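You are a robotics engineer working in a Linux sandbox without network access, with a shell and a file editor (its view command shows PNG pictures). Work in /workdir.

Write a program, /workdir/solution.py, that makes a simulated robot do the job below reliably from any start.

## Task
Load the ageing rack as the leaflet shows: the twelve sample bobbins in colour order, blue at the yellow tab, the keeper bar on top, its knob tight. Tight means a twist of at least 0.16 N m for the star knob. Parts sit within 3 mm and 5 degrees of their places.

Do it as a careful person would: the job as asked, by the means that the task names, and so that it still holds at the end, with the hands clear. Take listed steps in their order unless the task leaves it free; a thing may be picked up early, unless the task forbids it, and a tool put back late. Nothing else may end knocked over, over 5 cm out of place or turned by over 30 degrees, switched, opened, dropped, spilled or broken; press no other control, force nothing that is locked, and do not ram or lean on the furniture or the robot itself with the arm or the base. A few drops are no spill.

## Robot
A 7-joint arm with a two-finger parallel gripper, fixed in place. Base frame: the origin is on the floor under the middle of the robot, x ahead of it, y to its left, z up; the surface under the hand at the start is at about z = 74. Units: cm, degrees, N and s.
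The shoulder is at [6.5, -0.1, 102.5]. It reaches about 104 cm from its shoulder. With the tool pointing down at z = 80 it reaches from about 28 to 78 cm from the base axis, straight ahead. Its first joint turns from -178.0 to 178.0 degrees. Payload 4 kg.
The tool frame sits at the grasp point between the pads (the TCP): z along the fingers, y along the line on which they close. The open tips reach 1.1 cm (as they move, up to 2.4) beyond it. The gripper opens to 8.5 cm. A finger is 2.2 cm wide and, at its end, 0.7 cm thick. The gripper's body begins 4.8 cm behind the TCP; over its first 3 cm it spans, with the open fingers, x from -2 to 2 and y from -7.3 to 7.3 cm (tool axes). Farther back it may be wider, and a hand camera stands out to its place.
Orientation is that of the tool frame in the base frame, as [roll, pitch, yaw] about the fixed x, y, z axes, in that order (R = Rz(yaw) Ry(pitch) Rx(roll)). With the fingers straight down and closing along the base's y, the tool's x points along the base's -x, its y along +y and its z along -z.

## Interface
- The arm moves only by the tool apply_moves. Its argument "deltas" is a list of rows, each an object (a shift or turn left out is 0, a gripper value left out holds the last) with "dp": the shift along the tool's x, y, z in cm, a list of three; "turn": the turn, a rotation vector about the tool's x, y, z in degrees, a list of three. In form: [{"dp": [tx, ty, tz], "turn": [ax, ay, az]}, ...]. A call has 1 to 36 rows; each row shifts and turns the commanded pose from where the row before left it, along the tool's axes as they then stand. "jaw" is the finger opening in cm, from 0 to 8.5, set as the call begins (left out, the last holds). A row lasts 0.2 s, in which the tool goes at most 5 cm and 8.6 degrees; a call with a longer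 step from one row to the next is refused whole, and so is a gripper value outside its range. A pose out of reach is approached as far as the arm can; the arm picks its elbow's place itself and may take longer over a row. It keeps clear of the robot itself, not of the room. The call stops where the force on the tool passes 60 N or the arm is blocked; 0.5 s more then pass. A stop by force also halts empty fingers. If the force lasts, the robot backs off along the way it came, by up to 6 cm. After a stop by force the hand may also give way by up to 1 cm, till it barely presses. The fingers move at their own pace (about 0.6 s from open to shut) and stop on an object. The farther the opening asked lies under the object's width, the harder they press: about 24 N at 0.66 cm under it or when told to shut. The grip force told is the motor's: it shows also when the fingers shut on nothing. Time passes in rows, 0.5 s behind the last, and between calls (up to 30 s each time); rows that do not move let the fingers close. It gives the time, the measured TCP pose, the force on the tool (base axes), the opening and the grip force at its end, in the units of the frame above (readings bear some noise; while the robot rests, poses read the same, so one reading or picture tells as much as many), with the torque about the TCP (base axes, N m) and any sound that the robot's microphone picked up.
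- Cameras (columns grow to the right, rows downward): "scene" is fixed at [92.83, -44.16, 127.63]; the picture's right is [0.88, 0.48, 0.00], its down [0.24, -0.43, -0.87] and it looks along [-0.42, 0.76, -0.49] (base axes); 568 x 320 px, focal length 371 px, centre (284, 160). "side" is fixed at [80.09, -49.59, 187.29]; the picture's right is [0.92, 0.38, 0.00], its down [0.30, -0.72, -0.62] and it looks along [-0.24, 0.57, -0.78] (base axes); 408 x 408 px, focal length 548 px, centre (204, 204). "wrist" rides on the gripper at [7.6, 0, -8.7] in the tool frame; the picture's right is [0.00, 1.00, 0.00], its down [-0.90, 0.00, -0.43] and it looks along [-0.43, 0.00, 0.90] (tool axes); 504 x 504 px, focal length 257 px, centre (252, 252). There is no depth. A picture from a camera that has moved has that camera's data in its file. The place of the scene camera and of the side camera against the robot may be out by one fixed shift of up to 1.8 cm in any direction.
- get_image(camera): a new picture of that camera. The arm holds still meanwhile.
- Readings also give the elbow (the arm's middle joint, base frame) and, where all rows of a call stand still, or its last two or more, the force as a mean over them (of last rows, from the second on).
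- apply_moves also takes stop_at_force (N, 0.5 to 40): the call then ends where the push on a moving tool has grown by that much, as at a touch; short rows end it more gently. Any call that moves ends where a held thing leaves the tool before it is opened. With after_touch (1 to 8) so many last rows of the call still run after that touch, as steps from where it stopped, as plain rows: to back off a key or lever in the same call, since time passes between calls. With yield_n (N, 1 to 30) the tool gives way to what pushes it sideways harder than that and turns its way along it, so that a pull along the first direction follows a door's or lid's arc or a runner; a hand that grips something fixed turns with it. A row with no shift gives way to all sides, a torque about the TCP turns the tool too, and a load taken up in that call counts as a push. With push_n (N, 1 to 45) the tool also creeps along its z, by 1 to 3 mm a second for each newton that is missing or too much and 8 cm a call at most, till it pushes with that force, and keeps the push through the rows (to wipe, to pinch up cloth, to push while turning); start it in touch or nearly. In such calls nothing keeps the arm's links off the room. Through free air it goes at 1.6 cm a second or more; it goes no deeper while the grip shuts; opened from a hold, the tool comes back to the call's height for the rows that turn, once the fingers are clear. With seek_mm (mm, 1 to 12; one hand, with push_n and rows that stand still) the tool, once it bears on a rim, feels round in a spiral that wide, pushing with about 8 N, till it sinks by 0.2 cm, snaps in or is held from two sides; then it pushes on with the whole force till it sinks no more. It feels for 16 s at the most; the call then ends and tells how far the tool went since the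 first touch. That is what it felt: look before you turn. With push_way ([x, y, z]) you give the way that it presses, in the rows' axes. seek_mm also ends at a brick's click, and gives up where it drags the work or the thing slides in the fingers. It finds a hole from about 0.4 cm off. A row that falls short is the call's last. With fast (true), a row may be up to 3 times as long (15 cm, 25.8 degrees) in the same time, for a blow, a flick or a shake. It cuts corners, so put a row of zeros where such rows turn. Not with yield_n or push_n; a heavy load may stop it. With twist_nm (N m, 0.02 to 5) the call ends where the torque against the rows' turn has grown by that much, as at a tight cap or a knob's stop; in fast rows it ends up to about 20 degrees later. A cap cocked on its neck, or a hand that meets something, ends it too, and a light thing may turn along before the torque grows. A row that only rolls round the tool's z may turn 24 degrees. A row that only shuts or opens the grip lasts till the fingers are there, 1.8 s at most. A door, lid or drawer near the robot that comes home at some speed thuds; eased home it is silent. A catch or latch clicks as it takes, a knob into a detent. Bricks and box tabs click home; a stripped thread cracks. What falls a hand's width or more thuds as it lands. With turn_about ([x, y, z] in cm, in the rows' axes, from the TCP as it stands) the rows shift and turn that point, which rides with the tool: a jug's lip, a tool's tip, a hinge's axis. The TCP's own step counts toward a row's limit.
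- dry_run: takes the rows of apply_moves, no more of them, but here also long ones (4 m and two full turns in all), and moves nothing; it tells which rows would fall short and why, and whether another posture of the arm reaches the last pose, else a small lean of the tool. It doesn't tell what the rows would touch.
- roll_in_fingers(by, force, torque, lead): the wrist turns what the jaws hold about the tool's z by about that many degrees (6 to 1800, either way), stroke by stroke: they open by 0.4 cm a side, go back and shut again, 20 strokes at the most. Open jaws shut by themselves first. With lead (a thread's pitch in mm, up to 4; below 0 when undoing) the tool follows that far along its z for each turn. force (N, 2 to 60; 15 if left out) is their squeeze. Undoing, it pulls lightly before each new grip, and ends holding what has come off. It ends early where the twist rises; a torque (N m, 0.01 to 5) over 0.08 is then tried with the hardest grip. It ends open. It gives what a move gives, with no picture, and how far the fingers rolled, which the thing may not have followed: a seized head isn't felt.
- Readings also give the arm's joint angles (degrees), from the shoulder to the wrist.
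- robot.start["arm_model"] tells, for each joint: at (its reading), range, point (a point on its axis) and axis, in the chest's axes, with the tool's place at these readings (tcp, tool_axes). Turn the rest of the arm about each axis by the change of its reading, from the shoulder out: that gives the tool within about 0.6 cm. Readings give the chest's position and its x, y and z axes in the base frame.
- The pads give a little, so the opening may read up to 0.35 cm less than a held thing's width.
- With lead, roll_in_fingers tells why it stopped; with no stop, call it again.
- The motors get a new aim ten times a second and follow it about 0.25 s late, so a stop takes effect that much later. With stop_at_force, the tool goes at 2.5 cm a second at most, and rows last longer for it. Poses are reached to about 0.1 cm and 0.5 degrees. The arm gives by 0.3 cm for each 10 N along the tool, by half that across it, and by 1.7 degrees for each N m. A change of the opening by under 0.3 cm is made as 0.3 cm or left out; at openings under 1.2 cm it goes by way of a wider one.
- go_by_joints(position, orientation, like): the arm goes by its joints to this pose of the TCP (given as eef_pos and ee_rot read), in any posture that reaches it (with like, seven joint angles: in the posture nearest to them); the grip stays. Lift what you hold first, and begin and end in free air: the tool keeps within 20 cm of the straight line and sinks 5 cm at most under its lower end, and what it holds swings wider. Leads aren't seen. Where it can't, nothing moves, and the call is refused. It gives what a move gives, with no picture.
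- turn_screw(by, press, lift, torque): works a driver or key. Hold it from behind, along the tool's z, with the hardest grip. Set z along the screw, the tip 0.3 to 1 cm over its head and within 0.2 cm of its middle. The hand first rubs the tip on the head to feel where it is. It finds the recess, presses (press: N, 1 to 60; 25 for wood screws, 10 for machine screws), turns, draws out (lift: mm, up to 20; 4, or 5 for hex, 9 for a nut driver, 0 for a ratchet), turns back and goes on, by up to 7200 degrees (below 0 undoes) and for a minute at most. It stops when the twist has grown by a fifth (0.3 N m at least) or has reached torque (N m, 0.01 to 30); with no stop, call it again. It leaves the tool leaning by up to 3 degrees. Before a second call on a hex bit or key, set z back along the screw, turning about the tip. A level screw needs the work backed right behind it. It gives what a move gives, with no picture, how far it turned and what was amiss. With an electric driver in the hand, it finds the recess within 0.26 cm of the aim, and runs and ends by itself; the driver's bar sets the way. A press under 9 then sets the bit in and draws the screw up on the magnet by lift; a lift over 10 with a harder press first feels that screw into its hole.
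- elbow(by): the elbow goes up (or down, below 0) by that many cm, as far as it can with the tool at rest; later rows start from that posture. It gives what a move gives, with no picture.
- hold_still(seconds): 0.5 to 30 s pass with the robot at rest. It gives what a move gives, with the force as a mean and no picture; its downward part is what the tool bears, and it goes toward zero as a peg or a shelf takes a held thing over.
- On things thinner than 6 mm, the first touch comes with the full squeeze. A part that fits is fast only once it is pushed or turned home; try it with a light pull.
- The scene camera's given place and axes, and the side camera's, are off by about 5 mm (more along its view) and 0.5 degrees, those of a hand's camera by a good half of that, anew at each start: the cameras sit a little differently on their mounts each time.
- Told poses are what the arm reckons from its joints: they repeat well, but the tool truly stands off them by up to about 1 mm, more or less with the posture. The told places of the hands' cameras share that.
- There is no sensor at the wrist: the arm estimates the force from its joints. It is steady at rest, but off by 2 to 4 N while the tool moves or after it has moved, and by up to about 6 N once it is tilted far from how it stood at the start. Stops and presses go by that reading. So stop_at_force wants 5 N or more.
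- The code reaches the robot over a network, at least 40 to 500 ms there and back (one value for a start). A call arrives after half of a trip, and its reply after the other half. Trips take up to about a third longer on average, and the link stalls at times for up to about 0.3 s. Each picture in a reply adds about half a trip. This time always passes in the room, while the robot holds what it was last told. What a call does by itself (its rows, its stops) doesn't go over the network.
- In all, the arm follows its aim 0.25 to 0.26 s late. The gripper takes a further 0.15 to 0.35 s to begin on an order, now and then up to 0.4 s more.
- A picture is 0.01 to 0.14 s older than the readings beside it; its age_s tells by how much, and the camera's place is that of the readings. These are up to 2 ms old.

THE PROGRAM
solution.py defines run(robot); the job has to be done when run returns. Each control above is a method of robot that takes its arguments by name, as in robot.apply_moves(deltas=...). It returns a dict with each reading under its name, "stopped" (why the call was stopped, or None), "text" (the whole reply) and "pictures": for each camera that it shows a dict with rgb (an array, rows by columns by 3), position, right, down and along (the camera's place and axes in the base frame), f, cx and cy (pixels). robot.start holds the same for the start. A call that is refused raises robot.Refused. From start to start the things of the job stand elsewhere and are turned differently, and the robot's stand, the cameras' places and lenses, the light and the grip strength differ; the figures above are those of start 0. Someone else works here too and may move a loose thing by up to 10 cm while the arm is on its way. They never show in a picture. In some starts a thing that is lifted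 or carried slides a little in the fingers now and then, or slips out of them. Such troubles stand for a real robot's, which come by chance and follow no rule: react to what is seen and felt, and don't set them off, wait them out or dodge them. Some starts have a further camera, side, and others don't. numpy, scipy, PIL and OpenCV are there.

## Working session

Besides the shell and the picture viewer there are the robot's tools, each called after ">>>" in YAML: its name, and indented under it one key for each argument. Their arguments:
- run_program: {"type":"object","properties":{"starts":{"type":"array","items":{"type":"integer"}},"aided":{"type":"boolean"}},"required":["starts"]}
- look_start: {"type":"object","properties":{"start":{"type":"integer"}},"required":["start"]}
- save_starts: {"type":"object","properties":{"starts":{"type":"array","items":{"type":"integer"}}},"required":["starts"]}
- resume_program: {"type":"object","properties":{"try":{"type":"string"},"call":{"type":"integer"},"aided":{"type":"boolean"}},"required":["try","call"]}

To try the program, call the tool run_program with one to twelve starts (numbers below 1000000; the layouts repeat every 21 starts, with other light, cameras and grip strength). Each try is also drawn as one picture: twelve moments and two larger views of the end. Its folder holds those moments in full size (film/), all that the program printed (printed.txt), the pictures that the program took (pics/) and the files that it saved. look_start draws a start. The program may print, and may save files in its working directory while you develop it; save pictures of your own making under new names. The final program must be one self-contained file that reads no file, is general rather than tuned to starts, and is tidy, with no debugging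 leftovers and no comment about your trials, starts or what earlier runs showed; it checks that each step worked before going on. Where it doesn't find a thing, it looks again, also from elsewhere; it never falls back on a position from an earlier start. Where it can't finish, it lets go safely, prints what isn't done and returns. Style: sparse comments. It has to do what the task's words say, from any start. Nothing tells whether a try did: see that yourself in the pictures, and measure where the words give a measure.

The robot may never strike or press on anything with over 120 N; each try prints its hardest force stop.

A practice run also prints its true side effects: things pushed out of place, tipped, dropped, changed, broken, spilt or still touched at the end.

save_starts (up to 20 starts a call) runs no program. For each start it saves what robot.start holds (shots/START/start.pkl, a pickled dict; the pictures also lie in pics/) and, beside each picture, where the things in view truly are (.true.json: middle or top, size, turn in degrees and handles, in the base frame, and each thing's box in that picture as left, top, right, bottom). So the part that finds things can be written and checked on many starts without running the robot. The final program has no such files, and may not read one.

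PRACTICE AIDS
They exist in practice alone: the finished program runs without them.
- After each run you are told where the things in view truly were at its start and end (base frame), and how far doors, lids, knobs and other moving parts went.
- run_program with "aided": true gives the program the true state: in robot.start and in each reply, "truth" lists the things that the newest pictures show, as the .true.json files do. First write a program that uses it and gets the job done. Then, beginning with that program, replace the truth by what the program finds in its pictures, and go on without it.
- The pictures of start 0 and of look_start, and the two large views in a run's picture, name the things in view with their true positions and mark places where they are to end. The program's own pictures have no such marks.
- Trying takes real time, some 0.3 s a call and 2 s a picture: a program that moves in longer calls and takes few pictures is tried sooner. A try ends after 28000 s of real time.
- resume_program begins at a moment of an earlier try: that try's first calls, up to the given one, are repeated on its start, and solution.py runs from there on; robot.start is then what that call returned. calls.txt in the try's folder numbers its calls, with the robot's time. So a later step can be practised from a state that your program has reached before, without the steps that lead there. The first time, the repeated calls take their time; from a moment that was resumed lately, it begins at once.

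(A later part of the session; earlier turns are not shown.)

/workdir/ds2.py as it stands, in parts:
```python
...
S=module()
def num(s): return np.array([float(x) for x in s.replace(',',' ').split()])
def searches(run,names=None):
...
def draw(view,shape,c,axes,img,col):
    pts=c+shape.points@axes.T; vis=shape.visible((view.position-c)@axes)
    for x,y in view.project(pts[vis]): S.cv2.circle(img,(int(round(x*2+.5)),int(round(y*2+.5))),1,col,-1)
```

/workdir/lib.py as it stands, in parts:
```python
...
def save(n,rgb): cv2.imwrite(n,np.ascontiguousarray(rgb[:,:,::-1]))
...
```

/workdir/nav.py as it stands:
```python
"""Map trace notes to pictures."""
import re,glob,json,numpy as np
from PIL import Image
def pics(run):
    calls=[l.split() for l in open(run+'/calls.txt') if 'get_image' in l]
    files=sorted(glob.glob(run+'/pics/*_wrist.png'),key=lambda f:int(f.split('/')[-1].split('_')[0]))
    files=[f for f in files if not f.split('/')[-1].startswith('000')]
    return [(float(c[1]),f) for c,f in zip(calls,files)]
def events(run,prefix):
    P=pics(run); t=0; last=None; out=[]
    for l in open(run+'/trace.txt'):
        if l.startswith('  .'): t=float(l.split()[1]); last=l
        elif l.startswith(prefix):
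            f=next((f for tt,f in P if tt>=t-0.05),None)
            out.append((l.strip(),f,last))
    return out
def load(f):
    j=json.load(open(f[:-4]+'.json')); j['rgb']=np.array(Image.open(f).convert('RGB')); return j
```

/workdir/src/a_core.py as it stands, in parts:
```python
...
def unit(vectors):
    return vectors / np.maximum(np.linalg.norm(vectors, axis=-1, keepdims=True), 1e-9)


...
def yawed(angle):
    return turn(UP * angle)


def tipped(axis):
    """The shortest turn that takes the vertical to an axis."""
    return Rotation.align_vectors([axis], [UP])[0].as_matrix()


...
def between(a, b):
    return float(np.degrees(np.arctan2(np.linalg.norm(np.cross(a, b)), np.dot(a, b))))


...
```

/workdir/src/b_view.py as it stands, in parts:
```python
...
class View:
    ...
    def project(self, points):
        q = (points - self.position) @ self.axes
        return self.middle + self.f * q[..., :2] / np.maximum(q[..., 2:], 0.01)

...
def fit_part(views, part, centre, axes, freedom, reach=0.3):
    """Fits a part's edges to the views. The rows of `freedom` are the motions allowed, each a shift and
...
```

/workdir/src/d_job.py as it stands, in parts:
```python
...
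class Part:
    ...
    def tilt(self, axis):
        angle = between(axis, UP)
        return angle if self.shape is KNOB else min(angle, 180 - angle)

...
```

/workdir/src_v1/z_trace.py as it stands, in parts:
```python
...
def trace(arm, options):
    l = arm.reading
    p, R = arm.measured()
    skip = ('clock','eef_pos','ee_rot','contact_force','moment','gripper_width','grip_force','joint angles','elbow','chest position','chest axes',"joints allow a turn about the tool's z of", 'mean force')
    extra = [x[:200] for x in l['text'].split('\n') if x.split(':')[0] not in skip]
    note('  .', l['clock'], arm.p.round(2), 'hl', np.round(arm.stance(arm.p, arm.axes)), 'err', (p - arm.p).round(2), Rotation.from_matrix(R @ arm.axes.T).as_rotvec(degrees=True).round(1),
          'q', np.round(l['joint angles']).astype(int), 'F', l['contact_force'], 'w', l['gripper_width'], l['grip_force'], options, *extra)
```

```bash
cd /workdir && for s in 2 3 4; do echo == $s; grep -n -E "^(RETRY|search|  ->|SET|DROP|grasp|knob)" runs/014_start$s/trace.txt | sed 's/np.float64//g; s/array//g' | cut -c1-150 | sed 's/{.*//' | awk '/grasp keeper/{f=1} f' | head -48; done
```

```text
== 2
2852:grasp keeper bar ((0.07, 1.34), ([-44.,  25.,  -0.])) ((1.77), (6.6, True)) 
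2863:DROP at [46.5 39.  87.2] 5 8
2866:RETRY keeper bar it slipped out of the fingers
2886:search keeper bar 0.72 [54.3 61.5 76.1] [[-0.72, -0.69, 0.09], [0.7, -0.71, 0.06], [0.02, 0.1, 0.99]]
2895:search keeper bar 0.62 [52.4 64.1 77.4] [[-0.71, -0.62, 0.33], [0.71, -0.63, 0.32], [0.01, 0.46, 0.89]]
2896:grasp keeper bar None None 
2897:RETRY GAVE UP keeper bar the keeper bar is out of reach
2898:grasp knob ((0.01, 10.36), ([-25.,   0.,  -0.])) ((1.7), (5.86, True)) 
2910:DROP at [51.7 23.8 85.9] 6 14
2913:RETRY knob it slipped out of the fingers
2933:search knob 1.74 [47.2 21.7 74.4] [ 0.01 -0.14 -0.99]
2934:  -> [47.2  21.81 74.36] 179.6
2944:search knob 1.64 [47.2 21.8 74.5] [-0.09  0.17  0.98]
2945:  -> [47.17 21.8  74.37] 178.9
2946:grasp knob ((3.9, 1.98), ([ -6., -30.,  -1.])) ((2.07), (5.86, False)) 
2952:RETRY knob it has to be set down first
2953:SET DOWN knob
2970:search knob 1.2 [65.2 19.8 75.4] [-0.17  0.17  0.97]
2971:  -> [65.2  19.77 75.46] 10.7
2972:grasp knob ((0.04, 5.24), ([-8., -0., -7.])) ((1.69), (5.86, False)) 
2978:RETRY knob it has to be set down first
2979:SET DOWN knob
2996:search knob 1.31 [61.9 21.4 75.5] [-0.11 -0.04 -0.99]
2997:  -> [61.92 21.51 75.31] 11.1
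2998:grasp knob ((0.06, 3.05), ([-25.,   0.,   8.])) ((1.68), (5.86, False)) 
3004:RETRY knob it has to be set down first
3005:SET DOWN knob
3022:search knob 1.11 [67.9 20.3 74.7] [-0.21  0.26  0.94]
3023:  -> [67.68 20.38 74.85] 15.6
3024:grasp knob ((0.07, 8.54), ([-43.,   0.,  -5.])) ((1.69), (5.86, False)) 
3029:RETRY knob a finger met something
3041:search knob 1.27 [78.  38.1 81.4] [0.43 0.38 0.82]
3042:  -> [78.04 38.13 81.41] 34.7
3052:search knob 1.44 [67.9 20.5 76.5] [-0.4  -0.88  0.25]
3053:  -> [67.92 20.5  76.45] 104.5
3063:search knob 1.27 [78.  38.  81.7] [0.44 0.38 0.81]
3064:  -> [77.97 37.95 81.7 ] 35.9
3074:search knob 1.33 [67.3 21.1 76.5] [ 0.38 -0.51 -0.77]
3075:  -> [67.3  21.12 76.49] 39.3
3086:search knob 1.28 [77.9 38.  81.6] [0.44 0.38 0.81]
3087:  -> [77.94 37.99 81.63] 35.5
3097:search knob 1.45 [68.1 20.5 76.8] [-0.4  -0.88  0.25]
3098:  -> [68.05 20.55 76.76] 104.6
3108:search knob 1.28 [24.  50.8 77.4] [-0.1   0.53  0.84]
3109:  -> [24.03 50.8  77.41] 147.5
3110:grasp knob ((3.33, 3.41), ([-71., -30.,  -9.])) ((1.46), (5.86, False)) 
3113:RETRY knob it is no longer there
3124:search knob 1.31 [39.9 28.  76.6] [ 0.53 -0.56  0.64]
== 3
2317:grasp keeper bar ((0.21, 1.34), ([-49.,  25.,  -0.])) ((1.77), (6.6, True)) 
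2320:RETRY keeper bar the arm was held up
2334:search keeper bar 0.95 [39.1 21.5 75.5] [[-0.66, -0.75, -0.0], [0.75, -0.66, -0.01], [0.0, -0.01, 1.0]]
2335:grasp keeper bar ((0.24, 1.32), ([-49.,  25.,   0.])) ((1.77), (6.6, True)) 
2338:RETRY keeper bar the arm was held up
2353:search keeper bar 0.95 [39.1 21.5 75.5] [[-0.66, -0.75, -0.01], [0.75, -0.66, -0.01], [0.0, -0.01, 1.0]]
2354:grasp keeper bar ((0.26, 1.32), ([-49.,  25.,   1.])) ((1.77), (6.6, True)) 
2357:RETRY keeper bar the arm was held up
2370:search keeper bar 0.95 [39.2 21.5 75.5] [[-0.66, -0.75, -0.0], [0.75, -0.66, -0.01], [0.0, -0.01, 1.0]]
2371:grasp keeper bar ((0.24, 1.32), ([-49.,  25.,   0.])) ((1.77), (6.6, True)) 
2374:RETRY keeper bar the arm was held up
2385:search keeper bar 0.97 [39.1 21.5 75.5] [[-0.66, -0.75, -0.0], [0.75, -0.66, -0.01], [0.0, -0.01, 1.0]]
2386:grasp keeper bar ((0.23, 1.32), ([-49.,  25.,   0.])) ((1.77), (6.6, True)) 
2389:RETRY keeper bar the arm was held up
2401:search keeper bar 0.94 [39.2 21.5 75.5] [[-0.66, -0.75, -0.0], [0.75, -0.66, -0.01], [0.0, -0.01, 1.0]]
2402:grasp keeper bar ((0.25, 1.33), ([-49.,  25.,   0.])) ((1.77), (6.6, True)) 
2405:RETRY keeper bar the arm was held up
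2419:search keeper bar 0.95 [39.1 21.5 75.5] [[-0.66, -0.75, -0.01], [0.75, -0.66, -0.01], [0.0, -0.01, 1.0]]
2420:grasp keeper bar ((0.26, 1.32), ([-49.,  25.,   1.])) ((1.77), (6.6, True)) 
2423:RETRY keeper bar the arm was held up
2437:search keeper bar 0.95 [39.2 21.5 75.5] [[-0.66, -0.75, -0.01], [0.75, -0.66, -0.01], [0.0, -0.01, 1.0]]
2438:grasp keeper bar ((0.25, 1.31), ([-49.,  25.,   1.])) ((1.77), (6.6, True)) 
2441:RETRY keeper bar the arm was held up
2455:search keeper bar 0.95 [39.2 21.5 75.5] [[-0.66, -0.75, -0.01], [0.75, -0.66, -0.01], [0.0, -0.01, 1.0]]
2456:grasp keeper bar ((0.25, 1.32), ([-49.,  25.,   1.])) ((1.77), (6.6, True)) 
2459:RETRY keeper bar the arm was held up
2460:RETRY GAVE UP keeper bar too many
2461:grasp knob ((0.01, 6.68), ([-32.,   0.,  -0.])) ((1.7), (5.86, True)) 
2474:DROP at [53.4 12.5 86. ] 5 15
2477:RETRY knob it slipped out of the fingers
2499:search knob 1.55 [53.5 15.1 75.1] [-0.11  0.38  0.92]
2500:  -> [53.54 15.1  75.12] 23.5
2501:grasp knob ((0.77, 0.7), ([ 47.,  -0., -20.])) ((1.96), (5.86, False)) 
2509:RETRY knob the fingers missed it
2522:search knob 1.52 [53.7 14.9 75.1] [ 0.09 -0.28 -0.96]
2523:  -> [53.72 15.16 75.18] 16.6
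2524:grasp knob ((1.47, 0.19), ([ 40., -15.,  -2.])) ((1.64), (5.86, False)) 
2531:RETRY knob it has to be set down first
2532:SET DOWN knob
2536:RETRY knob the arm was held up
2537:SET DOWN knob
2540:RETRY knob the arm was held up
2541:SET DOWN knob
2544:RETRY knob the arm was held up
2545:SET DOWN knob
2548:RETRY knob the arm was held up
2549:SET DOWN knob
2552:RETRY knob the arm was held up
== 4
```

```bash
cd /workdir && cat > t_ly.py <<'E'
import sys,numpy as np,ds2,nav
from ds2 import S
from PIL import Image
out=[];seen=[]
for run in sys.argv[1:]:
  for ln,l,job,part,views,place,fs in ds2.searches(run):
    if part.shape is not S.BOBBIN: continue
    b=ds2.re.findall(r'\[(.*?)\]',l); c=ds2.num(b[0]); a=S.unit(ds2.num(b[1]))
    if any(r==run and n==part.name and np.linalg.norm(c-x)<1.5 for r,n,x in seen): continue
    seen.append((run,part.name,c))
    V=views(); axes=S.tipped(a)
    c2,ax2,sup=S.fit_part(V,S.BOBBIN,c,axes,S.LOOSE)
    c2,ax2,sup=S.fit_part(V,S.BOBBIN,c2,ax2,S.LOOSE)
    print(run[-6:],ln,l[7:60],'->',c2.round(2),round(part.tilt(ax2[:,2])),round(S.between(a,ax2[:,2])),round(sup,2),[round(S.fit_part([v],S.BOBBIN,c2,ax2,S.LEVEL*0.3)[2],2) for v in V])
E
python t_ly.py runs/014_start2 runs/014_start3 runs/014_start4
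```

```text
start2 89 blue 1.75 [46.4 44.4 77.3] [ 0.13 -0.99 -0.06] -> [46.45 44.38 77.1 ] 86 0 0.89 [0.9, 0.78, 0.98, 0.96]
start2 131 blue 1.53 [66.6 20.9 76.2] [-0.43 -0.9  -0.04] -> [66.52 20.78 76.14] 88 1 0.74 [0.68, 0.78, 0.6, 0.87]
start2 302 orange 1.57 [51.2 48.2 77.1] [0.55 0.84 0.  ] -> [51.14 48.07 77.22] 89 1 0.67 [0.73, 0.62, 0.92, 0.52]
start2 550 green 1.71 [66.4 20.8 79.9] [ 0.02  0.02 -1.  ] -> [66.36 20.76 79.95] 1 2 0.97 [0.99, 0.91, 0.97, 0.99]
start2 1083 brown 1.68 [42.7 44.9 77.1] [0.85 0.53 0.01] -> [42.67 44.89 77.21] 89 2 0.79 [0.7, 0.81, 1.0, 0.81]
start2 1284 grey 1.43 [57.3 37.  76.8] [0.   0.01 1.  ] -> [57.26 36.97 76.86] 1 0 0.91 [0.96, 0.93, 0.9, 0.96]
start2 1324 white 1.53 [28.5 38.8 79.2] [ 0.71  0.7  -0.06] -> [29.46 38.03 80.1 ] 86 1 0.51 [0.84, 0.8, 0.0, 0.13]
start2 1338 white 1.14 [30.6 35.5 76.9] [0.63 0.66 0.4 ] -> [30.71 35.61 76.98] 67 1 0.36 [0.58, 0.54, 0.31, 0.23]
start2 1360 white 1.22 [40.5 26.3 77.6] [-0.68 -0.72  0.16] -> [39.98 26.58 77.57] 81 0 0.36 [0.29, 0.23, 0.55, 0.54]
start2 1371 white 1.36 [40.7 39.8 76.5] [0.69 0.69 0.23] -> [40.88 38.84 78.2 ] 78 1 0.69 [0.0, 0.0, 0.7, 0.71]
start2 1383 white 1.22 [34.6 32.3 78.2] [0.7  0.71 0.1 ] -> [34.51 32.27 80.05] 85 1 0.42 [0.79, 0.8, 0.24, 0.17]
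start2 1396 white 1.62 [29.9 37.1 78.2] [-0.65 -0.7   0.29] -> [31.89 35.9  79.77] 77 4 0.79 [0.92, 0.75, 0.0, 0.0]
start2 1434 white 1.31 [25.7 41.2 78.7] [-0.69 -0.72  0.03] -> [25.34 41.29 79.77] 80 8 0.45 [0.75, 0.83, 0.2, 0.0]
start2 1480 white 1.32 [30.8 36.3 79.4] [-0.7  -0.71  0.01] -> [30.75 36.27 80.22] 86 4 0.37 [0.16, 0.21, 0.61, 0.76]
start2 1555 white 1.21 [29.3 36.9 76.7] [0.63 0.66 0.41] -> [29.08 37.14 77.05] 66 0 0.39 [0.59, 0.55, 0.31, 0.25]
start2 1577 white 1.12 [39.1 27.7 77.4] [ 0.69  0.7  -0.15] -> [39.14 27.39 77.13] 82 1 0.35 [0.26, 0.25, 0.57, 0.56]
start2 1736 white 1.17 [25.2 40.9 76.7] [0.64 0.64 0.42] -> [25.38 40.81 76.84] 66 1 0.35 [0.57, 0.54, 0.28, 0.27]
start2 1759 white 1.24 [26.9 39.3 76.7] [0.64 0.63 0.44] -> [27.13 39.2  76.83] 65 2 0.39 [0.57, 0.56, 0.31, 0.3]
start2 1782 white 1.1 [36.5 30.2 77.4] [ 0.71  0.69 -0.14] -> [36.16 30.42 77.7 ] 81 1 0.34 [0.23, 0.24, 0.56, 0.56]
start2 1794 white 1.2 [36.6 43.5 77.6] [-0.69 -0.69 -0.23] -> [36.35 43.28 78.49] 77 0 0.63 [0.0, 0.0, 0.58, 0.61]
start2 1844 white 1.35 [39.2 40.5 78.7] [-0.69 -0.69 -0.23] -> [39.29 40.24 78.84] 77 1 0.56 [0.0, 0.33, 0.65, 0.75]
start2 1916 white 1.22 [39.3 27.9 78.9] [ 0.7   0.7  -0.15] -> [39.31 27.91 79.87] 81 1 0.39 [0.14, 0.13, 0.82, 0.7]
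start2 2027 red 1.89 [30.4 59.4 79.2] [0.01 0.01 1.  ] -> [30.43 59.41 79.28] 1 1 0.92 [0.97, 0.87, 1.0, 0.93]
start2 2082 black 1.58 [63.3 23.  76. ] [-0.58 -0.81  0.02] -> [63.25 23.14 76.16] 89 3 0.62 [0.76, 0.59, 0.53, 0.68]
start2 2664 yellow 1.84 [50.8 36.3 76.8] [-0.01  0.02  1.  ] -> [50.87 36.33 76.85] 1 1 0.98 [0.92, 0.98, 1.0, 0.98]
start2 2719 purple 1.84 [43.7 41.2 80.5] [ 0.08 -0.09  0.99] -> [43.78 41.12 80.71] 6 1 0.95 [0.99, 0.84, 0.96, 0.99]
start2 2780 pink 1.65 [52.2 32.  76.8] [-0.   -0.01  1.  ] -> [52.22 31.92 76.9 ] 1 1 0.97 [1.0, 0.94, 0.99, 1.0]
start2 2824 teal 1.74 [49.9 32.3 80.4] [ 0.   -0.01  1.  ] -> [49.92 32.26 80.49] 1 1 0.94 [0.94, 0.95, 0.95, 0.95]
start3 89 blue 1.79 [45.  42.2 76.8] [ 0.01 -0.02  1.  ] -> [45.01 42.16 76.98] 1 2 0.91 [0.9, 0.9, 0.91, 0.96]
start3 127 orange 1.86 [49.  38.8 79.4] [0.01 0.27 0.96] -> [49.01 38.75 79.52] 18 3 0.87 [0.85, 0.82, 0.86, 0.97]
start3 217 green 1.98 [66.1 29.  76.4] [0.29 0.29 0.91] -> [66.05 28.98 76.49] 25 1 0.91 [0.78, 0.85, 1.0, 0.97]
start3 305 brown 1.66 [44.6 40.2 80.5] [-0.06 -0.21  0.98] -> [44.57 40.15 80.59] 10 2 0.87 [0.87, 0.78, 0.89, 0.93]
start3 498 white 1.31 [43.3 18.6 78.4] [-0.72 -0.62  0.31] -> [42.28 19.84 78.62] 74 2 0.76 [0.81, 0.94, 0.0, 0.0]
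start3 510 white 1.24 [45.1 14.8 77.5] [ 0.74  0.64 -0.23] -> [45.07 14.57 77.59] 76 2 0.34 [0.31, 0.26, 0.6, 0.58]
start3 531 white 1.28 [36.4 25.3 79.3] [0.76 0.65 0.01] -> [36.65 25.08 80.22] 89 1 0.38 [0.18, 0.24, 0.64, 0.81]
start3 545 white 1.19 [47.8 11.2 76.9] [-0.68 -0.63 -0.38] -> [48.55 10.6  74.73] 73 6 0.5 [1.0, 0.61, 0.39, 0.41]
start3 557 white 1.35 [44.7 28.7 76.9] [0.66 0.71 0.25] -> [44.77 28.43 77.08] 74 3 0.44 [0.34, 0.44, 0.62, 0.64]
start3 581 white 1.41 [40.8 32.7 76.8] [-0.68 -0.71 -0.19] -> [40.87 32.24 77.41] 80 1 0.46 [0.0, 0.34, 0.6, 0.7]
start3 594 white 1.12 [36.3 25.  77.3] [-0.76 -0.64 -0.13] -> [36.12 25.48 77.12] 86 4 0.32 [0.49, 0.61, 0.26, 0.31]
start3 643 white 1.25 [37.5 23.  79.8] [-0.74 -0.67  0.04] -> [37.81 22.58 80.15] 86 2 0.34 [0.5, 0.77, 0.31, 0.22]
start3 658 white 1.47 [45.1 15.9 78.9] [ 0.75  0.65 -0.14] -> [45.32 15.95 79.7 ] 79 3 0.55 [0.79, 0.9, 0.0, 0.0]
start3 774 white 1.12 [30.7 31.3 77.5] [0.75 0.64 0.15] -> [30.94 31.3  77.67] 81 2 0.35 [0.61, 0.46, 0.52, 0.29]
start3 834 white 1.14 [60.1 15.  77.4] [ 0.69 -0.71 -0.13] -> [60.17 14.8  77.36] 85 2 0.38 [0.61, 0.34, 0.33, 0.71]
start3 874 white 1.36 [40.1 39.4 78.3] [ 0.7  -0.72 -0.04] -> [39.89 39.29 79.79] 88 1 0.83 [0.84, 0.75, 0.8, 0.78]
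start3 917 white 0.84 [80.5 26.8 77.3] [0.65 0.63 0.43] -> [80.68 27.34 76.08] 64 0 0.74 [0.96, 0.89, 0.74, 0.6]
start3 930 white 1.18 [64.9 22.3 76.8] [-0.07  0.05  1.  ] -> [64.84 22.36 76.97] 1 4 0.92 [0.79, 1.0, 0.97, 0.96]
start3 943 white 1.23 [44.6 17.4 79.2] [-0.71 -0.63  0.33] -> [43.41 18.55 78.65] 74 4 0.62 [0.82, 0.75, 0.0, 0.0]
start3 971 white 1.2 [38.5 38.4 79.2] [-0.71  0.7  -0.08] -> [39.1  39.12 79.35] 86 1 0.82 [0.85, 0.8, 0.8, 0.81]
start3 988 white 1.45 [41.7 18.7 78.4] [-0.75 -0.65  0.13] -> [41.69 18.74 80.14] 82 1 0.56 [0.68, 0.84, 0.17, 0.0]
start3 1023 red 1.14 [47.8 37.8 79.7] [-0.62 -0.19  0.76] -> [47.29 38.18 79.91] 36 21 0.47 [0.48, 0.46, 0.47, 0.48]
start3 1037 red 0.9 [56.9 30.5 79.5] [-0.13  0.18  0.98] -> [56.98 30.57 79.62] 16 5 0.37 [0.31, 0.46, 0.57, 0.23]
start3 1094 red 0.55 [62.5  7.8 78.4] [0.15 0.28 0.95] -> [62.49  7.85 78.32] 21 2 0.47 [0.48, 0.38, 0.43, 0.47]
start3 1133 red 0.77 [88.7 21.4 80.5] [0.6  0.6  0.53] -> [88.24 21.6  80.75] 56 2 0.53 [0.77, 0.69, 0.53, 0.38]
start3 1146 red 0.8 [49.7 38.4 79.5] [0.46 0.11 0.88] -> [49.79 38.45 79.87] 33 4 0.39 [0.42, 0.3, 0.3, 0.47]
start3 1159 red 0.0 [12.9 63.7 73.9] [0. 0. 1.] -> [12.9 63.7 73.9] 0 0 0.0 [0.0, 0.0, 0.0, 0.0]
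start3 1583 yellow 1.73 [70.8  3.8 79.3] [0.03 0.01 1.  ] -> [70.78  3.74 79.36] 1 2 0.93 [0.98, 0.93, 0.97, 0.86]
start3 2105 pink 1.65 [55.8 21.3 76.8] [ 0.01 -0.04  1.  ] -> [55.76 21.26 76.95] 0 2 0.95 [0.99, 0.95, 0.89, 0.99]
start3 2125 teal 0.66 [20.  47.7 74.8] [-0.71 -0.68  0.17] -> [19.65 47.48 74.79] 66 21 0.56 [0.59, 0.59, 0.43, 0.53]
start3 2138 teal 0.0 [52.4 29.7 73.9] [0. 0. 1.] -> [52.57 29.76 74.19] 8 8 0.35 [0.35, 0.36, 0.41, 0.3]
start4 88 blue 1.79 [45.  42.2 76.8] [-0.   -0.02  1.  ] -> [44.94 42.17 76.98] 1 2 0.94 [0.98, 0.94, 0.9, 0.98]
start4 127 orange 1.34 [37.5 59.5 76.2] [-0.39 -0.92 -0.08] -> [37.49 59.26 76.2 ] 89 3 0.79 [0.87, 0.87, 0.75, 0.71]
start4 329 brown 1.2 [33.6 49.2 76.1] [-0.71  0.7   0.03] -> [33.65 49.11 76.14] 89 0 0.71 [0.5, 0.74, 0.77, 0.62]
start4 617 white 0.92 [80.1 27.  77.1] [-0.65 -0.63 -0.43] -> [79.73 27.21 77.27] 63 1 0.62 [0.51, 0.54, 0.9, 0.6]
start4 819 red 1.9 [39.9 37.1 76.8] [ 0.01 -0.    1.  ] -> [39.84 37.1  76.95] 1 1 0.95 [0.98, 0.97, 0.95, 0.98]
start4 863 black 1.44 [55.4 12.4 76.2] [ 0.63 -0.78 -0.02] -> [55.27 12.33 76.27] 90 1 0.71 [0.79, 0.67, 0.58, 1.0]
```

```bash
cd /workdir && python - <<'E'
import pickle,glob
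f=glob.glob('shots/*/start.pkl')[0]
s=pickle.load(open(f,'rb'))
for k,v in s['arm_model'].items(): print(k,v)
E
grep -n "held up" runs/014_start3/trace.txt | head -3; grep -n "held up" runs/014_start4/trace.txt | head -3;  grep -n "held up" runs/014_start2/trace.txt | head -3
```

```text
at [48.36, 14.72, 0.39, 84.24, -0.14, 81.01, 132.03]
range [[-175.0, 175.0], [-126.0, 126.0], [-175.0, 175.0], [2.0, 145.0], [-175.0, 175.0], [-117.0, 117.0], [-175.0, 175.0]]
point [[6.0, 0.0, -12.84], [6.4, -0.36, 0.0], [10.43, 3.21, 20.35], [13.51, 7.64, 40.69], [26.82, 23.35, 37.45], [33.82, 31.14, 35.8], [33.8, 31.16, 19.05]]
axis [[0.0, 0.0, 1.0], [-0.7473, 0.6645, 0.0], [-0.1689, -0.1899, -0.9672], [-0.7428, 0.6695, -0.0017], [-0.6615, -0.7336, 0.1557], [-0.7426, 0.6697, 0.0007], [0.0001, -0.0009, 1.0]]
slides [False, False, False, False, False, False, False]
tcp [33.8, 31.18, 4.85]
tool_axes [[-1.0, 0.0003, 0.0001], [0.0003, 1.0, 0.0009], [-0.0001, 0.0009, -1.0]]
691:RETRY white the arm was held up
1007:RETRY red the arm was held up
1174:RETRY black the arm was held up
348:RETRY brown the arm was held up
368:RETRY brown the arm was held up
388:RETRY brown the arm was held up
```

```bash
cd /workdir && f(){ sed -n "$2" runs/$1/trace.txt | sed -E 's/np.float64//g; s/ +/ /g; s/F \[[^]]*\] w [0-9.]+ [0-9.]+//' | cut -c1-210; }; f 014_start4 330,352p; echo; f 014_start3 672,692p
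```

```text
 -> [33.62 49.17 76.14] 88.4
travel (0.86, 12.14, 5.0, None)
 . 341.5 [18.61 45.52 91.02] hl [45. 25. -0.] err [-0.02 -0.01 0. ] [-0.1 -0.1 0.1] q [ 58 25 -36 115 -124 -39 93]  {'jaw': 8.5}
travel (0.82, 12.2, 5.0, None)
 . 343.6 [28.83 33.12 91.57] hl [45. 17. -0.] err [-0.05 0. -0.03] [ 0.1 -0.1 0.2] q [ 20 19 -47 122 -144 -34 132]  {'jaw': 8.5}
travel (0.82, 10.95, 5.0, None)
 . 345.5 [36.63 42.29 91.57] hl [45. 17. -0.] err [-0.03 0.07 -0.04] [ 0.1 -0.2 0.2] q [ 28 33 -42 101 -140 -43 136]  {'jaw': 8.5}
travel (0.79, 11.41, 5.0, None)
 . 347.4 [27.82 53.28 91.02] hl [45. 25. -0.] err [-0.14 0.06 0. ] [-0.1 -0.2 0.1] q [ 53 35 -33 98 -128 -41 110]  {'jaw': 8.5}
 bobbin purple -9.0 [8.] 0.02
 bobbin white -9.0 [8.] 0.03
 bobbin teal -9.0 [8.] 0.05
 bobbin red -9.0 [5.8] 0.07
search brown 1.37 [33.6 49.2 76.1] [-0.73 0.69 0.02]
 -> [33.59 49.16 76.14] 89.0
grasp brown ((2.9, 0.93), array([142., -30., 10.])) ((0.94), (6.6000000000000005, False)) {}
travel (0.48, 6.43, 5.0, None)
 . 354.6 [33.28 49.64 85.59] hl [142. -30. 10.] err [-2.58 1.49 2.27] [ 23. 8.7 -39.8] q [ 41 86 -112 61 -89 -117 176]  {'jaw': 6.6000000000000005} out of reach, approached as far as the arm can: row 9 (row 9: 
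RETRY brown the arm was held up
 . 356.8 [30.7 51.13 87.86] hl [100. -6. 5.] err [0. 0.01 0.01] [ 0. -0.1 -0.1] q [ 41 86 -112 61 -89 -117 176]  {}
travel (0.62, 10.4, 5.0, None)
 . 359.6 [18.58 45.51 91.02] hl [45. 25. -0.] err [0.04 0.07 0.04] [-0.2 -0.2 -0.2] q [ 36 54 -86 114 -97 -79 75]  {'jaw': 8.5}
 . 362.5 [18.6 45.58 91.08] hl [45. 25. -0.] err [0. 0. 0.] [0. 0. 0.] q [ 65 23 -27 115 -129 -36 97]  {'elbow': {'by': 25}} out of reach, approached as far as the arm can: row 1

 -> [40.83 32.63 76.54] 78.4
travel (0.89, 14.38, 5.0, None)
 . 877.6 [24.76 27.9 91.6 ] hl [45. 17. -0.] err [-0.06 0.01 -0.02] [-0.2 -0.3 0.1] q [176 -9 113 134 29 29 -40]  {'jaw': 8.5}
travel (0.95, 17.18, 19.0, None)
 . 879.5 [24.76 27.9 94.24] hl [45. 17. -0.] err [-0.02 -0. -0.06] [-0.1 -0.4 0.1] q [152 -5 90 131 19 33 -31]  {}
 . 881.7 [36.06 16.57 91.6 ] hl [45. 17. -0.] err [-0.05 -0.01 0.06] [-0.1 0.1 0.1] q [133 -23 95 133 39 34 -20]  {'jaw': 8.5}
 . 884.0 [36.03 16.63 91.61] hl [45. 17. -0.] err [0. 0. 0.] [0. 0. 0.] q [142 -11 115 133 10 27 11]  {'elbow': {'by': 25}} out of reach, approached as far as the arm can: row 1
travel (0.82, 12.88, 5.0, None)
 . 886.6 [43.85 25.75 91.6 ] hl [45. 17. -0.] err [-0.01 -0.03 0.02] [-0.2 0.1 0.1] q [170 -26 128 114 31 35 -15]  {'jaw': 8.5}
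travel (0.82, 12.81, 5.0, None)
 . 889.5 [33.96 35.67 91.6 ] hl [45. 17. -0.] err [ 1.69 -1.72 -0.03] [ 0.1 -0. 0. ] q [175 -46 94 116 67 61 -65]  {'jaw': 8.5} out of reach, approached as far as the arm can: row 4 (row 4: joint 1 at its end (
 . 890.6 [35.65 33.94 91.58] hl [45. 17. 0.] err [0. 0. 0.] [0. 0. 0.] q [175 -46 94 116 67 61 -65]  {'elbow': {'by': 25}} out of reach, approached as far as the arm can: row 1
 bobbin purple -9.0 [8.] 0.02
 bobbin teal -9.0 [6.6] 0.05
search white 1.12 [36.1 25.4 76.8] [ 0.68 0.58 -0.45]
 -> [36.1 25.42 76.76] 63.1
grasp white ((7.81, 0.02), array([-137., 0., 4.])) ((1.6), (6.6000000000000005, False)) {}
travel (0.86, 7.08, 5.0, None)
 . 898.3 [36.03 25.5 86.86] hl [-137. 0. 4.] err [-0.3 8.45 4.81] [ 23.2 14. -177.3] q [176 -46 95 116 67 61 -65]  {'jaw': 6.6000000000000005} out of reach, approached as far as the arm can: row 1 (row 1: joint
RETRY white the arm was held up
 . 900.7 [35.73 33.95 91.67] hl [44. 17. 0.] err [0. 0. 0.] [0. 0. 0.] q [176 -46 95 116 67 61 -65]  {}
```

```bash
cd /workdir && cat > t_q.py <<'E'
import sys,re,numpy as np
for d in sys.argv[1:]:
    Q=[]
    for l in open(d+'/trace.txt'):
        if l.startswith('  .'):
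            b=re.findall(r'\[(.*?)\]',l); p=np.array(b[0].split(),float); q=np.array(b[4].split(),float)
            az=np.degrees(np.arctan2(p[1],p[0]-6.5)); Q.append([q[0]-az,*q[1:]])
    Q=np.array(Q); print(d[5:],'min',Q.min(0).round(),'max',Q.max(0).round())
E
python t_q.py runs/013* runs/012* runs/011* runs/014*; grep -n -B12 -m1 -E "q \[ *-?[0-9]+ +-?[0-9]+ +-?[0-9]+ +-?[0-9]+ +-?[0-9]+ +-[0-9]+ " runs/014_start4/trace.txt | sed -E 's/np.float64//g; s/ +/ /g; s/F \[[^]]*\] w [0-9.]+ [0-9.]+//' | cut -c1-170
```

```text
013_start28 min [ -64.   -6.  -81.   60.  -60.   17. -151.] max [ 61.  95.  66. 133.  78.  87. 106.]
013_start29 min [ -35.   -7.  -39.   52.  -62.   19. -142.] max [ 68.  64.  69. 132.  46.  86. 137.]
013_start30 min [ -32.   -6.  -34.   38.  -29.   20. -139.] max [ 57.  72.  59. 124.  37.  91. 132.]
013_start31 min [ -58.   -7.  -68.   42.  -60.   20. -145.] max [ 66.  78.  68. 132.  49.  85. 136.]
013_start32 min [ -57.   -6.  -68.   35.  -30.   22. -146.] max [ 60.  74.  62. 124.  43.  91. 142.]
013_start33 min [ -44.   -6.  -66.   35.  -30.   20. -143.] max [ 57.  70.  55. 123.  41.  89. 144.]
012_start21 min [ -44.   -7.  -65.    2.  -60.   18. -147.] max [ 59.  86.  86. 133.  48.  88. 154.]
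012_start23 min [ -42.   -6.  -48.   45.  -31.   21. -158.] max [ 46.  71.  47. 115.  45.  87. 145.]
012_start24 min [ -28.   -6.  -31.   44.  -32.   20. -145.] max [ 48.  69.  44. 124.  43.  86. 105.]
012_start25 min [ -40.   -6.  -62.   44.  -30.   19. -146.] max [ 41.  69.  59. 124.  43.  89. 149.]
012_start26 min [ -67.   -6.  -94.   46.  -31.   18. -148.] max [ 49.  67.  59. 129.  44.  99. 126.]
012_start28 min [ -39.   -6.  -46.   61.  -23.   18. -138.] max [ 37.  63.  42. 128.  51.  87. 106.]
011_start0 min [ -45.   -7.  -54.    1.  -60.   24. -104.] max [ 48.  89.  64. 124.  48.  84. 136.]
011_start13 min [ -31.   -6.  -28.   41.  -29.   18. -138.] max [ 43.  72.  55. 122.  48.  87. 114.]
011_start19 min [ -47.  -38.  -52.   41.  -65.   10. -132.] max [127.  73.  83. 129.  39.  98. 137.]
014_start2 min [ -53.   -6.  -81.   41.  -75.  -37. -157.] max [ 54.  97.  65. 135.  99. 102. 174.]
014_start3 min [ -69.  -82.  -53.   39.  -46.   19. -142.] max [174.  71. 168. 135. 105. 118. 132.]
014_start4 min [ -71.   -6. -120.   42. -161. -118.  -92.] max [ 41.  94.  50. 128.  43.  85. 176.]
147- . 158.3 [37.55 59.32 77.36] hl [66. 0. -1.] err [-0.03 0.13 0.05] [ 0.1 0.4 -0.1] q [ 71 66 25 48 -23 70 14]  {'stop_at_force': 8}
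148- . 160.2 [37.55 59.32 77.36] hl [66. 0. -1.] err [-0.03 0.12 0.05] [ 0.1 0.4 -0.1] q [ 71 66 25 48 -23 70 14]  {'jaw': 0.0}
149-RETRY orange it has to be set down first
150-SET DOWN orange
151-travel (0.15, 5.18, 3.0, None)
152- . 161.5 [37.55 59.32 82.43] hl [66. 0. -1.] err [-0.03 0.18 0.08] [ 0. 0.3 -0.1] q [ 71 63 25 45 -22 75 13]  {}
153- . 165.6 [32.69 57.88 82.09] hl [141. 60. -0.] err [-0.03 0.08 0.08] [ 0.3 0.3 -0.2] q [ 27 73 -33 62 -31 65 117]  {}
154- . 168.8 [32.69 57.88 76.79] hl [141. 60. -0.] err [0.03 0.22 0.61] [ 0.1 0.2 -0.1] q [ 27 78 -33 60 -30 63 120]  {'stop_at_force': 7} stopped in row 11: the force on
155- . 169.9 [32.72 58.1 77.4 ] hl [141. 60. 0.] err [-0.06 -0.07 -0.02] [0. 0. 0.] q [ 27 78 -33 60 -30 63 120]  {'jaw': 5.25}
156- . 171.4 [32.72 58.1 85.4 ] hl [141. 60. 0.] err [-0.05 -0.1 0. ] [0. 0. 0.] q [ 26 70 -34 62 -30 66 114]  {}
157- . 173.6 [32.72 58.1 85.4 ] hl [141. 60. 0.] err [-0.09 -0.07 -0.01] [0. 0. 0.] q [ 26 70 -34 62 -30 66 114]  {}
158-travel (0.76, 7.9, 5.0, None)
159: . 177.5 [16.97 55.05 91.02] hl [45. 25. -0.] err [-0.14 -0.1 -0.04] [-0.1 0. -0. ] q [ 59 39 -45 97 -118 -53 92]  {'jaw': 8.5}
```

```bash
cd /workdir && python - <<'E'
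import json,glob
f=glob.glob('shots/*/*.true.json')+glob.glob('shots/*/pics/*.true.json')
j=json.load(open(f[0]))
for t in (j if isinstance(j,list) else j.get('things',j)):
    if any(k in str(t) for k in ('knob','keeper','rack','blue')): print(t)
E
cat > t_kv.py <<'E'
import sys,numpy as np,ds2,nav,cv2
from ds2 import S
from PIL import Image
rows=[];seen=[]
for run in sys.argv[1:]:
  for ln,l,job,part,views,place,fs in ds2.searches(run,['knob']):
    b=ds2.re.findall(r'\[(.*?)\]',l); c=ds2.num(b[0])
    if ln not in (2944,2970,2996,3022,3052,2499,2522): continue
    V=views(); row=[]
    for v in V:
        x,y=v.project(c); im=(v.rgb**0.55*255).astype(np.uint8)
        row.append(cv2.resize(cv2.getRectSubPix(im,(70,70),(float(x),float(y))),(175,175),interpolation=cv2.INTER_CUBIC))
    rows.append(np.vstack(row)); print(ln,l)
Image.fromarray(np.hstack(rows)).save('v/k.png')
E
python t_kv.py runs/014_start2 runs/014_start3
```

```text
{'name': 'blue sample bobbin', 'centre': [72.6, 7.2, 75.8], 'size': [4.4, 4.4, 3.6], 'yaw': -127.0, 'tilt': 0, 'foot_top_z': [74.0, 77.6], 'box': [143, 356, 155, 379]}
{'name': 'keeper bar', 'centre': [39.1, 21.5, 75.6], 'size': [33.0, 4.4, 0.8], 'yaw': -49.0, 'tilt': 0, 'foot_top_z': [75.2, 76.0], 'box': [120, 133, 281, 284]}
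{'name': 'star knob', 'centre': [53.9, 1.7, 75.0], 'size': [3.9, 3.9, 2.0], 'yaw': -113.0, 'tilt': 0, 'foot_top_z': [74.0, 76.0], 'box': [84, 282, 109, 303]}
{'name': 'ageing rack', 'centre': [51.6, 30.4, 77.2], 'size': [37.0, 15.6, 6.4], 'yaw': -45.0, 'tilt': 0, 'foot_top_z': [74.0, 80.4], 'box': [160, 187, 355, 354]}
2944 search knob 1.64 [47.2 21.8 74.5] [-0.09  0.17  0.98]
2970 search knob 1.2 [65.2 19.8 75.4] [-0.17  0.17  0.97]
2996 search knob 1.31 [61.9 21.4 75.5] [-0.11 -0.04 -0.99]
3022 search knob 1.11 [67.9 20.3 74.7] [-0.21  0.26  0.94]
3052 search knob 1.44 [67.9 20.5 76.5] [-0.4  -0.88  0.25]
2499 search knob 1.55 [53.5 15.1 75.1] [-0.11  0.38  0.92]
2522 search knob 1.52 [53.7 14.9 75.1] [ 0.09 -0.28 -0.96]
```

View /workdir/v/k.png

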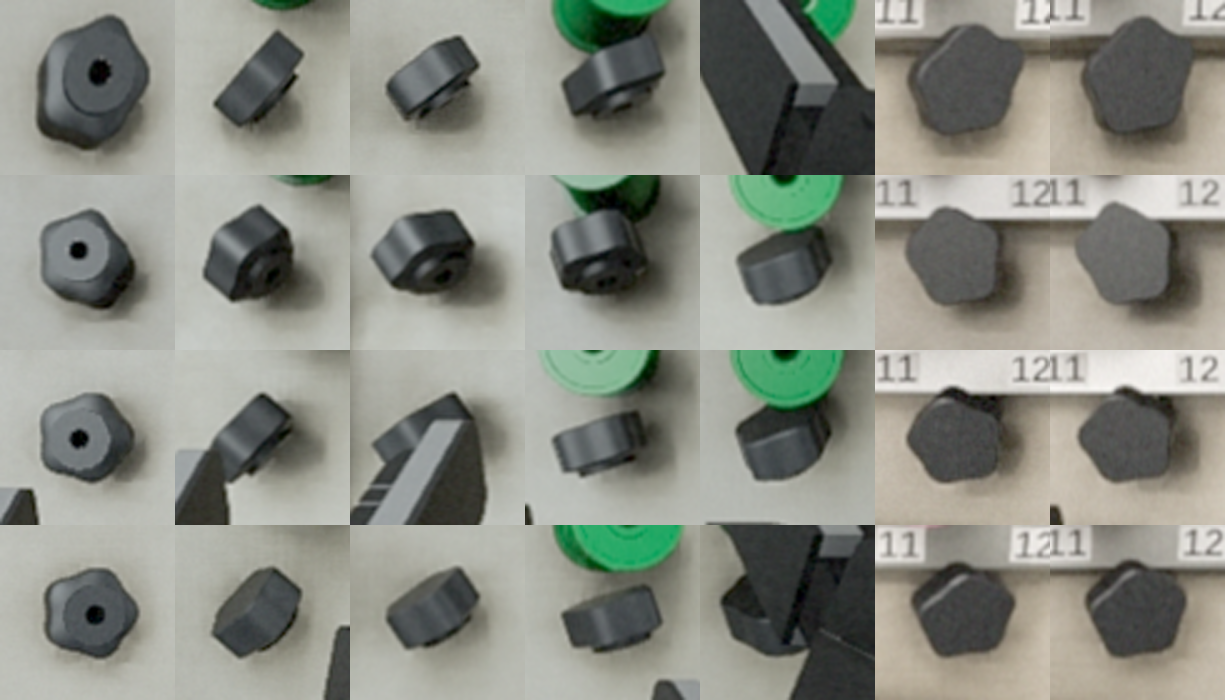

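```bash
cd /workdir && cat > t_sv.py <<'E'
import sys,numpy as np,ds2,nav,cv2
from ds2 import S
from PIL import Image
run=sys.argv[1]; want=[int(x) for x in sys.argv[2:]]; rows=[]
for ln,l,job,part,views,place,fs in ds2.searches(run):
    if ln in want:
        print(ln,l); rows.append(np.hstack([cv2.resize((v.rgb[:420]**0.8*255).astype(np.uint8),None,fx=.7,fy=.7,interpolation=cv2.INTER_AREA) for v in views()]))
Image.fromarray(np.vstack(rows)).save('v/k.png')
E
python t_sv.py runs/014_start2 2886; grep -l "RETRY keeper" runs/0*/trace.txt
```

```text
2886 search keeper bar 0.72 [54.3 61.5 76.1] [[-0.72, -0.69, 0.09], [0.7, -0.71, 0.06], [0.02, 0.1, 0.99]]
runs/013_start28/trace.txt
runs/014_start2/trace.txt
runs/014_start3/trace.txt
runs/014_start4/trace.txt
```

View /workdir/v/k.png

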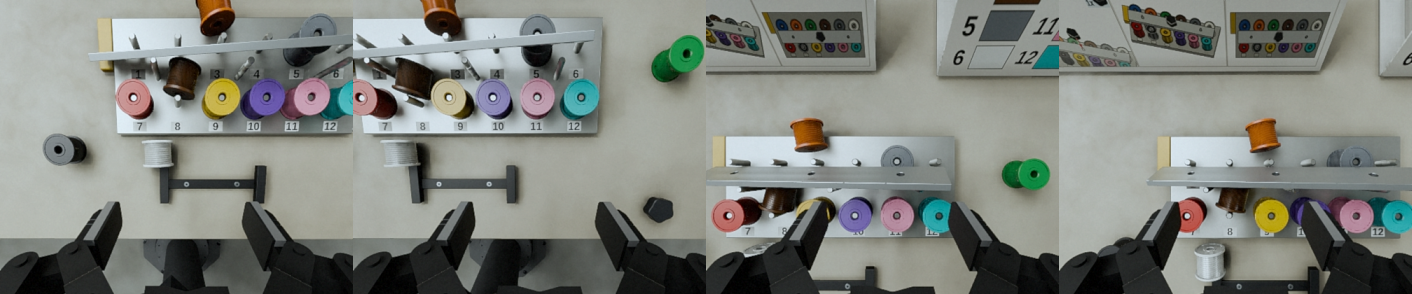

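```bash
cd /workdir && for d in runs/0{08,09,10,11,12,13}*; do [ -f $d/trace.txt ] && { echo -n "$d: "; awk '/^  bobbin/{ if ($NF+0>0.8 && seen) printf "moved %s %s; ", $2,$NF } /^found/{seen=1} /^RETRY/{printf "%s; ", substr($0,7,40)}' $d/trace.txt; echo; }; done; cat src/x_knob.py; sed -n 1,12p runs/013_start28/printed.txt
```

```text
runs/009_start1: 
runs/009_start16: 
runs/009_start6: 
runs/010_start1: 
runs/011_start0: moved black 8.8; grey it is no longer there; moved black 8.8; moved black 8.78; grey it is no longer there; moved black 8.78; moved black 8.79; grey it is no longer there; moved black 8.78; moved black 8.8; grey it is no longer there; moved black 8.81; moved black 8.79; grey it is no longer there; moved black 8.77; moved black 8.78; grey it is no longer there; moved black 8.78; moved black 8.79; grey it is no longer there; moved black 8.79; moved black 8.8; grey it is no longer there; moved black 8.8; moved black 8.8; grey it is no longer there; moved black 8.78; moved black 8.79; grey it is no longer there; moved black 8.78; moved black 8.79; grey it is no longer there; moved black 8.8; moved black 8.79; grey it is no longer there; 
runs/011_start13: black it would not go on its spindle; 
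runs/011_start19: blue it slipped out of the fingers; 
runs/012_start21: blue it slipped out of the fingers; red it is no longer there; moved red 8.63; 
runs/012_start23: blue it is no longer there; moved blue 8.84; 
runs/012_start24: 
runs/012_start25: green it slipped out of the fingers; moved green 17.24; green it slipped out of the fingers; moved green 4.24; 
runs/012_start26: blue it slipped out of the fingers; 
runs/012_start28: black it would not go on its spindle; moved purple 1.13; black it would not go on its spindle; black it would not go on its spindle; black it would not go on its spindle; black it would not go on its spindle; black it would not go on its spindle; black it would not go on its spindle; black it would not go on its spindle; black it would not go on its spindle; black it would not go on its spindle; black it would not go on its spindle; black it would not go on its spindle; 
runs/013_start28: blue it slipped out of the fingers; blue it has to be set down first; keeper bar it slipped out of the fingers; 
runs/013_start29: 
runs/013_start30: 
runs/013_start31: 
runs/013_start32: green it is no longer there; moved green 5.17; 
runs/013_start33: 

def run(robot):
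    a = Arm(robot)
    def pic():
        r = robot.get_image(camera='wrist'); print([(t['centre'], t['yaw'], t['foot_top_z']) for t in r['truth'] if 'knob' in t['name'] or 'bar' in t['name']])
    for i in range(3):
        a.reading = robot.roll_in_fingers(by=720, lead=1.25, torque=0.25, force=20)
        a.p, a.axes = a.measured(); trace(a, {}); print(list(a.reading)); pic()
    a.go(a.p, a.axes); a.grip(0); a.rest(3)
    for i in range(3):
        a.run([{"dp": [0.0] * 3, "turn": [0, 0, 1.0]}] * 10, twist_nm=0.22); a.rest(3); pic()
    a.grip(6); a.go(a.p + UP * 10)
blue bobbin: it slipped out of the fingers
blue bobbin: it has to be set down first
keeper bar: it slipped out of the fingers
The rack is loaded and its knob is tight.
```

```bash
cd /workdir && f(){ sed -n "$2" runs/$1/trace.txt | sed -E 's/np.float64//g; s/ +/ /g; s/q \[[^]]*\]//' | cut -c1-250; }; f 014_start2 1098,1104p; f 014_start2 1120,1125p;  f 014_start2 1141,1146p; grep -m2 "^rack" runs/014_start2/trace.txt; python - <<'E'
import ds2,numpy as np,cv2
from ds2 import S
from PIL import Image
for ln,l,job,part,views,place,fs in ds2.searches('runs/014_start2',['brown']):
    if ln==1096:
        V=views(); c=np.array([42.68,44.88,77.15]); ax=S.tipped(S.unit(np.array([.85,.53,0])))
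        c,ax,s=S.fit_part(V,S.BOBBIN,c,ax,S.LOOSE); print((c-job.origin)@S.yawed(job.yaw),ax[:,2]@S.yawed(job.yaw))
        row=[]
        for v in V:
            im=cv2.resize((v.rgb**0.6*255).astype(np.uint8),None,fx=2,fy=2,interpolation=cv2.INTER_CUBIC); ds2.draw(v,S.BOBBIN,c,ax,im,(0,255,0))
            x,y=v.project(c)*2; row.append(cv2.getRectSubPix(im,(330,330),(float(x),float(y))))
        Image.fromarray(np.hstack(row)).save('v/k.png')
E
```

```text
grasp brown ((7.75, 0.08), array([20., 44., 18.])) ((1.1), (5.4, False)) {}
travel (1.57, 21.04, 27.0, None)
 . 1188.5 [ 36.86 48.99 103.3 ] hl [45. 25. -0.] err [-0.28 0.06 -0.03] [ 0.1 -0.1 0.1]  F [-0.4, -1.0, -3.1] w 8.5 0.0 {}
 . 1191.3 [41.86 44.07 86.75] hl [20. 44. 18.] err [-0.22 0.08 -0.13] [-0.1 -0. -0. ]  F [-1.5, -0.5, -2.0] w 5.4 0.0 {'jaw': 5.4}
 . 1192.8 [42.07 43.99 82.38] hl [20. 44. 18.] err [-0.18 0.09 -0.09] [-0.2 -0.1 -0.1]  F [-0.7, -2.1, -1.3] w 5.4 0.2 {}
 . 1195.0 [42.04 43.98 78.34] hl [20. 44. 18.] err [-0.21 0.04 1.97] [ 0. -0.3 -0. ]  F [-1.9, -3.2, -1.4] w 5.4 0.0 {'stop_at_force': 8} stopped in row 4: the force on the tool changed by as much as was asked; the commanded pose now lies on the row'
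RETRY brown a finger met something
grasp brown ((8.85, -0.23), array([ 38., -14., 24.])) ((1.42), (6.6000000000000005, False)) {}
travel (0.51, 4.6, 5.0, None)
 . 1214.3 [43.36 44.63 87.03] hl [ 38. -14. 24.] err [0.02 0.05 0.04] [-0.2 0.2 0.1]  F [-0.8, -1.1, -2.4] w 6.59 0.0 {'jaw': 6.6000000000000005}
 . 1215.6 [43.34 44.58 82.49] hl [ 38. -13. 24.] err [-0. 0.09 0.01] [0.1 0.5 0.3]  F [-0.7, -0.5, -1.6] w 6.59 0.1 {}
 . 1217.8 [43.36 44.55 78.53] hl [ 38. -13. 23.] err [0.11 0.04 1.93] [-0. 0.6 -0.1]  F [0.4, -1.9, -2.7] w 6.59 0.0 {'stop_at_force': 8} stopped in row 4: the force on the tool changed by as much as was asked; the commanded pose now lies on the row'
RETRY brown a finger met something
grasp brown ((9.14, 0.1), array([29., 45., 4.])) ((1.13), (5.4, False)) {}
travel (1.19, 5.5, 5.0, None)
 . 1237.0 [41.8 44.23 86.8 ] hl [29. 45. 4.] err [-0.13 0.04 0.02] [-0.1 -0.1 0.2]  F [0.3, -1.1, -3.5] w 5.4 0.1 {'jaw': 5.4}
 . 1238.3 [41.94 44.19 82.28] hl [28. 45. 5.] err [-0.14 0.04 -0.05] [ 0.2 -0.1 0.2]  F [-1.0, -1.2, -3.2] w 5.4 0.1 {}
 . 1240.1 [41.94 44.18 78.35] hl [29. 45. 4.] err [-0.12 0.04 2.74] [ 0.5 -0.1 0.4]  F [-1.4, -2.3, -3.6] w 5.4 0.0 {'stop_at_force': 8} stopped in row 3: the force on the tool changed by as much as was asked; the commanded pose now lies on the row's
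RETRY brown a finger met something
rack [48.91 40.47 75.07] -45.06 [-0.31  0.09 -0.42  0.25 -0.29 -0.09] 60
rack [48.81 40.4  75.06] -45.05 [-0.34  0.24 -0.41  0.3  -0.28 -0.1 ] 100
[-7.52026477 -1.20635954  2.1453424 ] [0.22397578 0.97434938 0.02186647]
```

View /workdir/v/k.png

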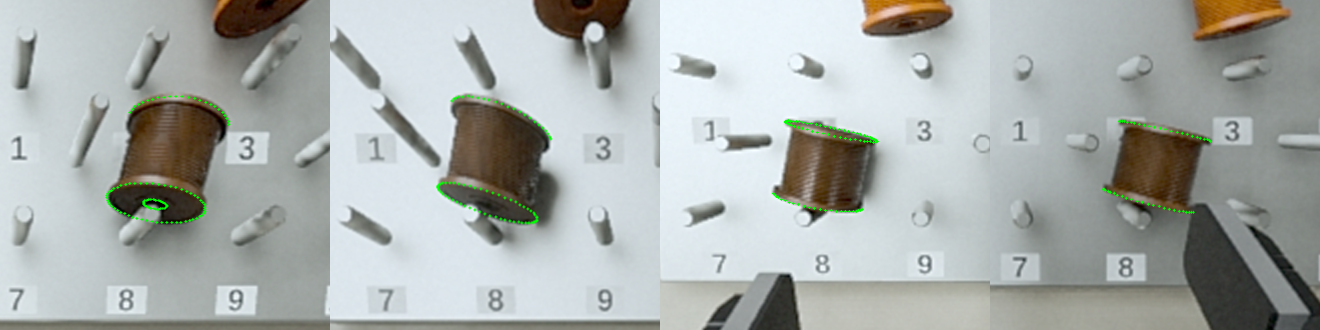

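```bash
cd /workdir && cat > t_fv.py <<'E'
import sys,ds2,numpy as np,cv2
from ds2 import S
from PIL import Image
rows=[]
for run,want in (('runs/014_start3',(874,971,917)),('runs/014_start2',(1324,1371))):
  for ln,l,job,part,views,place,fs in ds2.searches(run,['white']):
    if ln in want:
        b=ds2.re.findall(r'\[(.*?)\]',l); c=ds2.num(b[0]); ax=S.tipped(S.unit(ds2.num(b[1])))
        V=views()
        for _ in range(2): c,ax,s=S.fit_part(V,S.BOBBIN,c,ax,S.LOOSE)
        row=[]
        for v in V:
            im=cv2.resize((v.rgb*255).astype(np.uint8),None,fx=2,fy=2,interpolation=cv2.INTER_CUBIC); ds2.draw(v,S.BOBBIN,c,ax,im,(255,0,0))
            x,y=v.project(c)*2; row.append(cv2.resize(cv2.getRectSubPix(im,(400,400),(float(x),float(y))),(220,220),interpolation=cv2.INTER_AREA))
        rows.append(np.vstack(row))
Image.fromarray(np.hstack(rows)).save('v/k.png')
E
python t_fv.py
```

```text
(no output)
```

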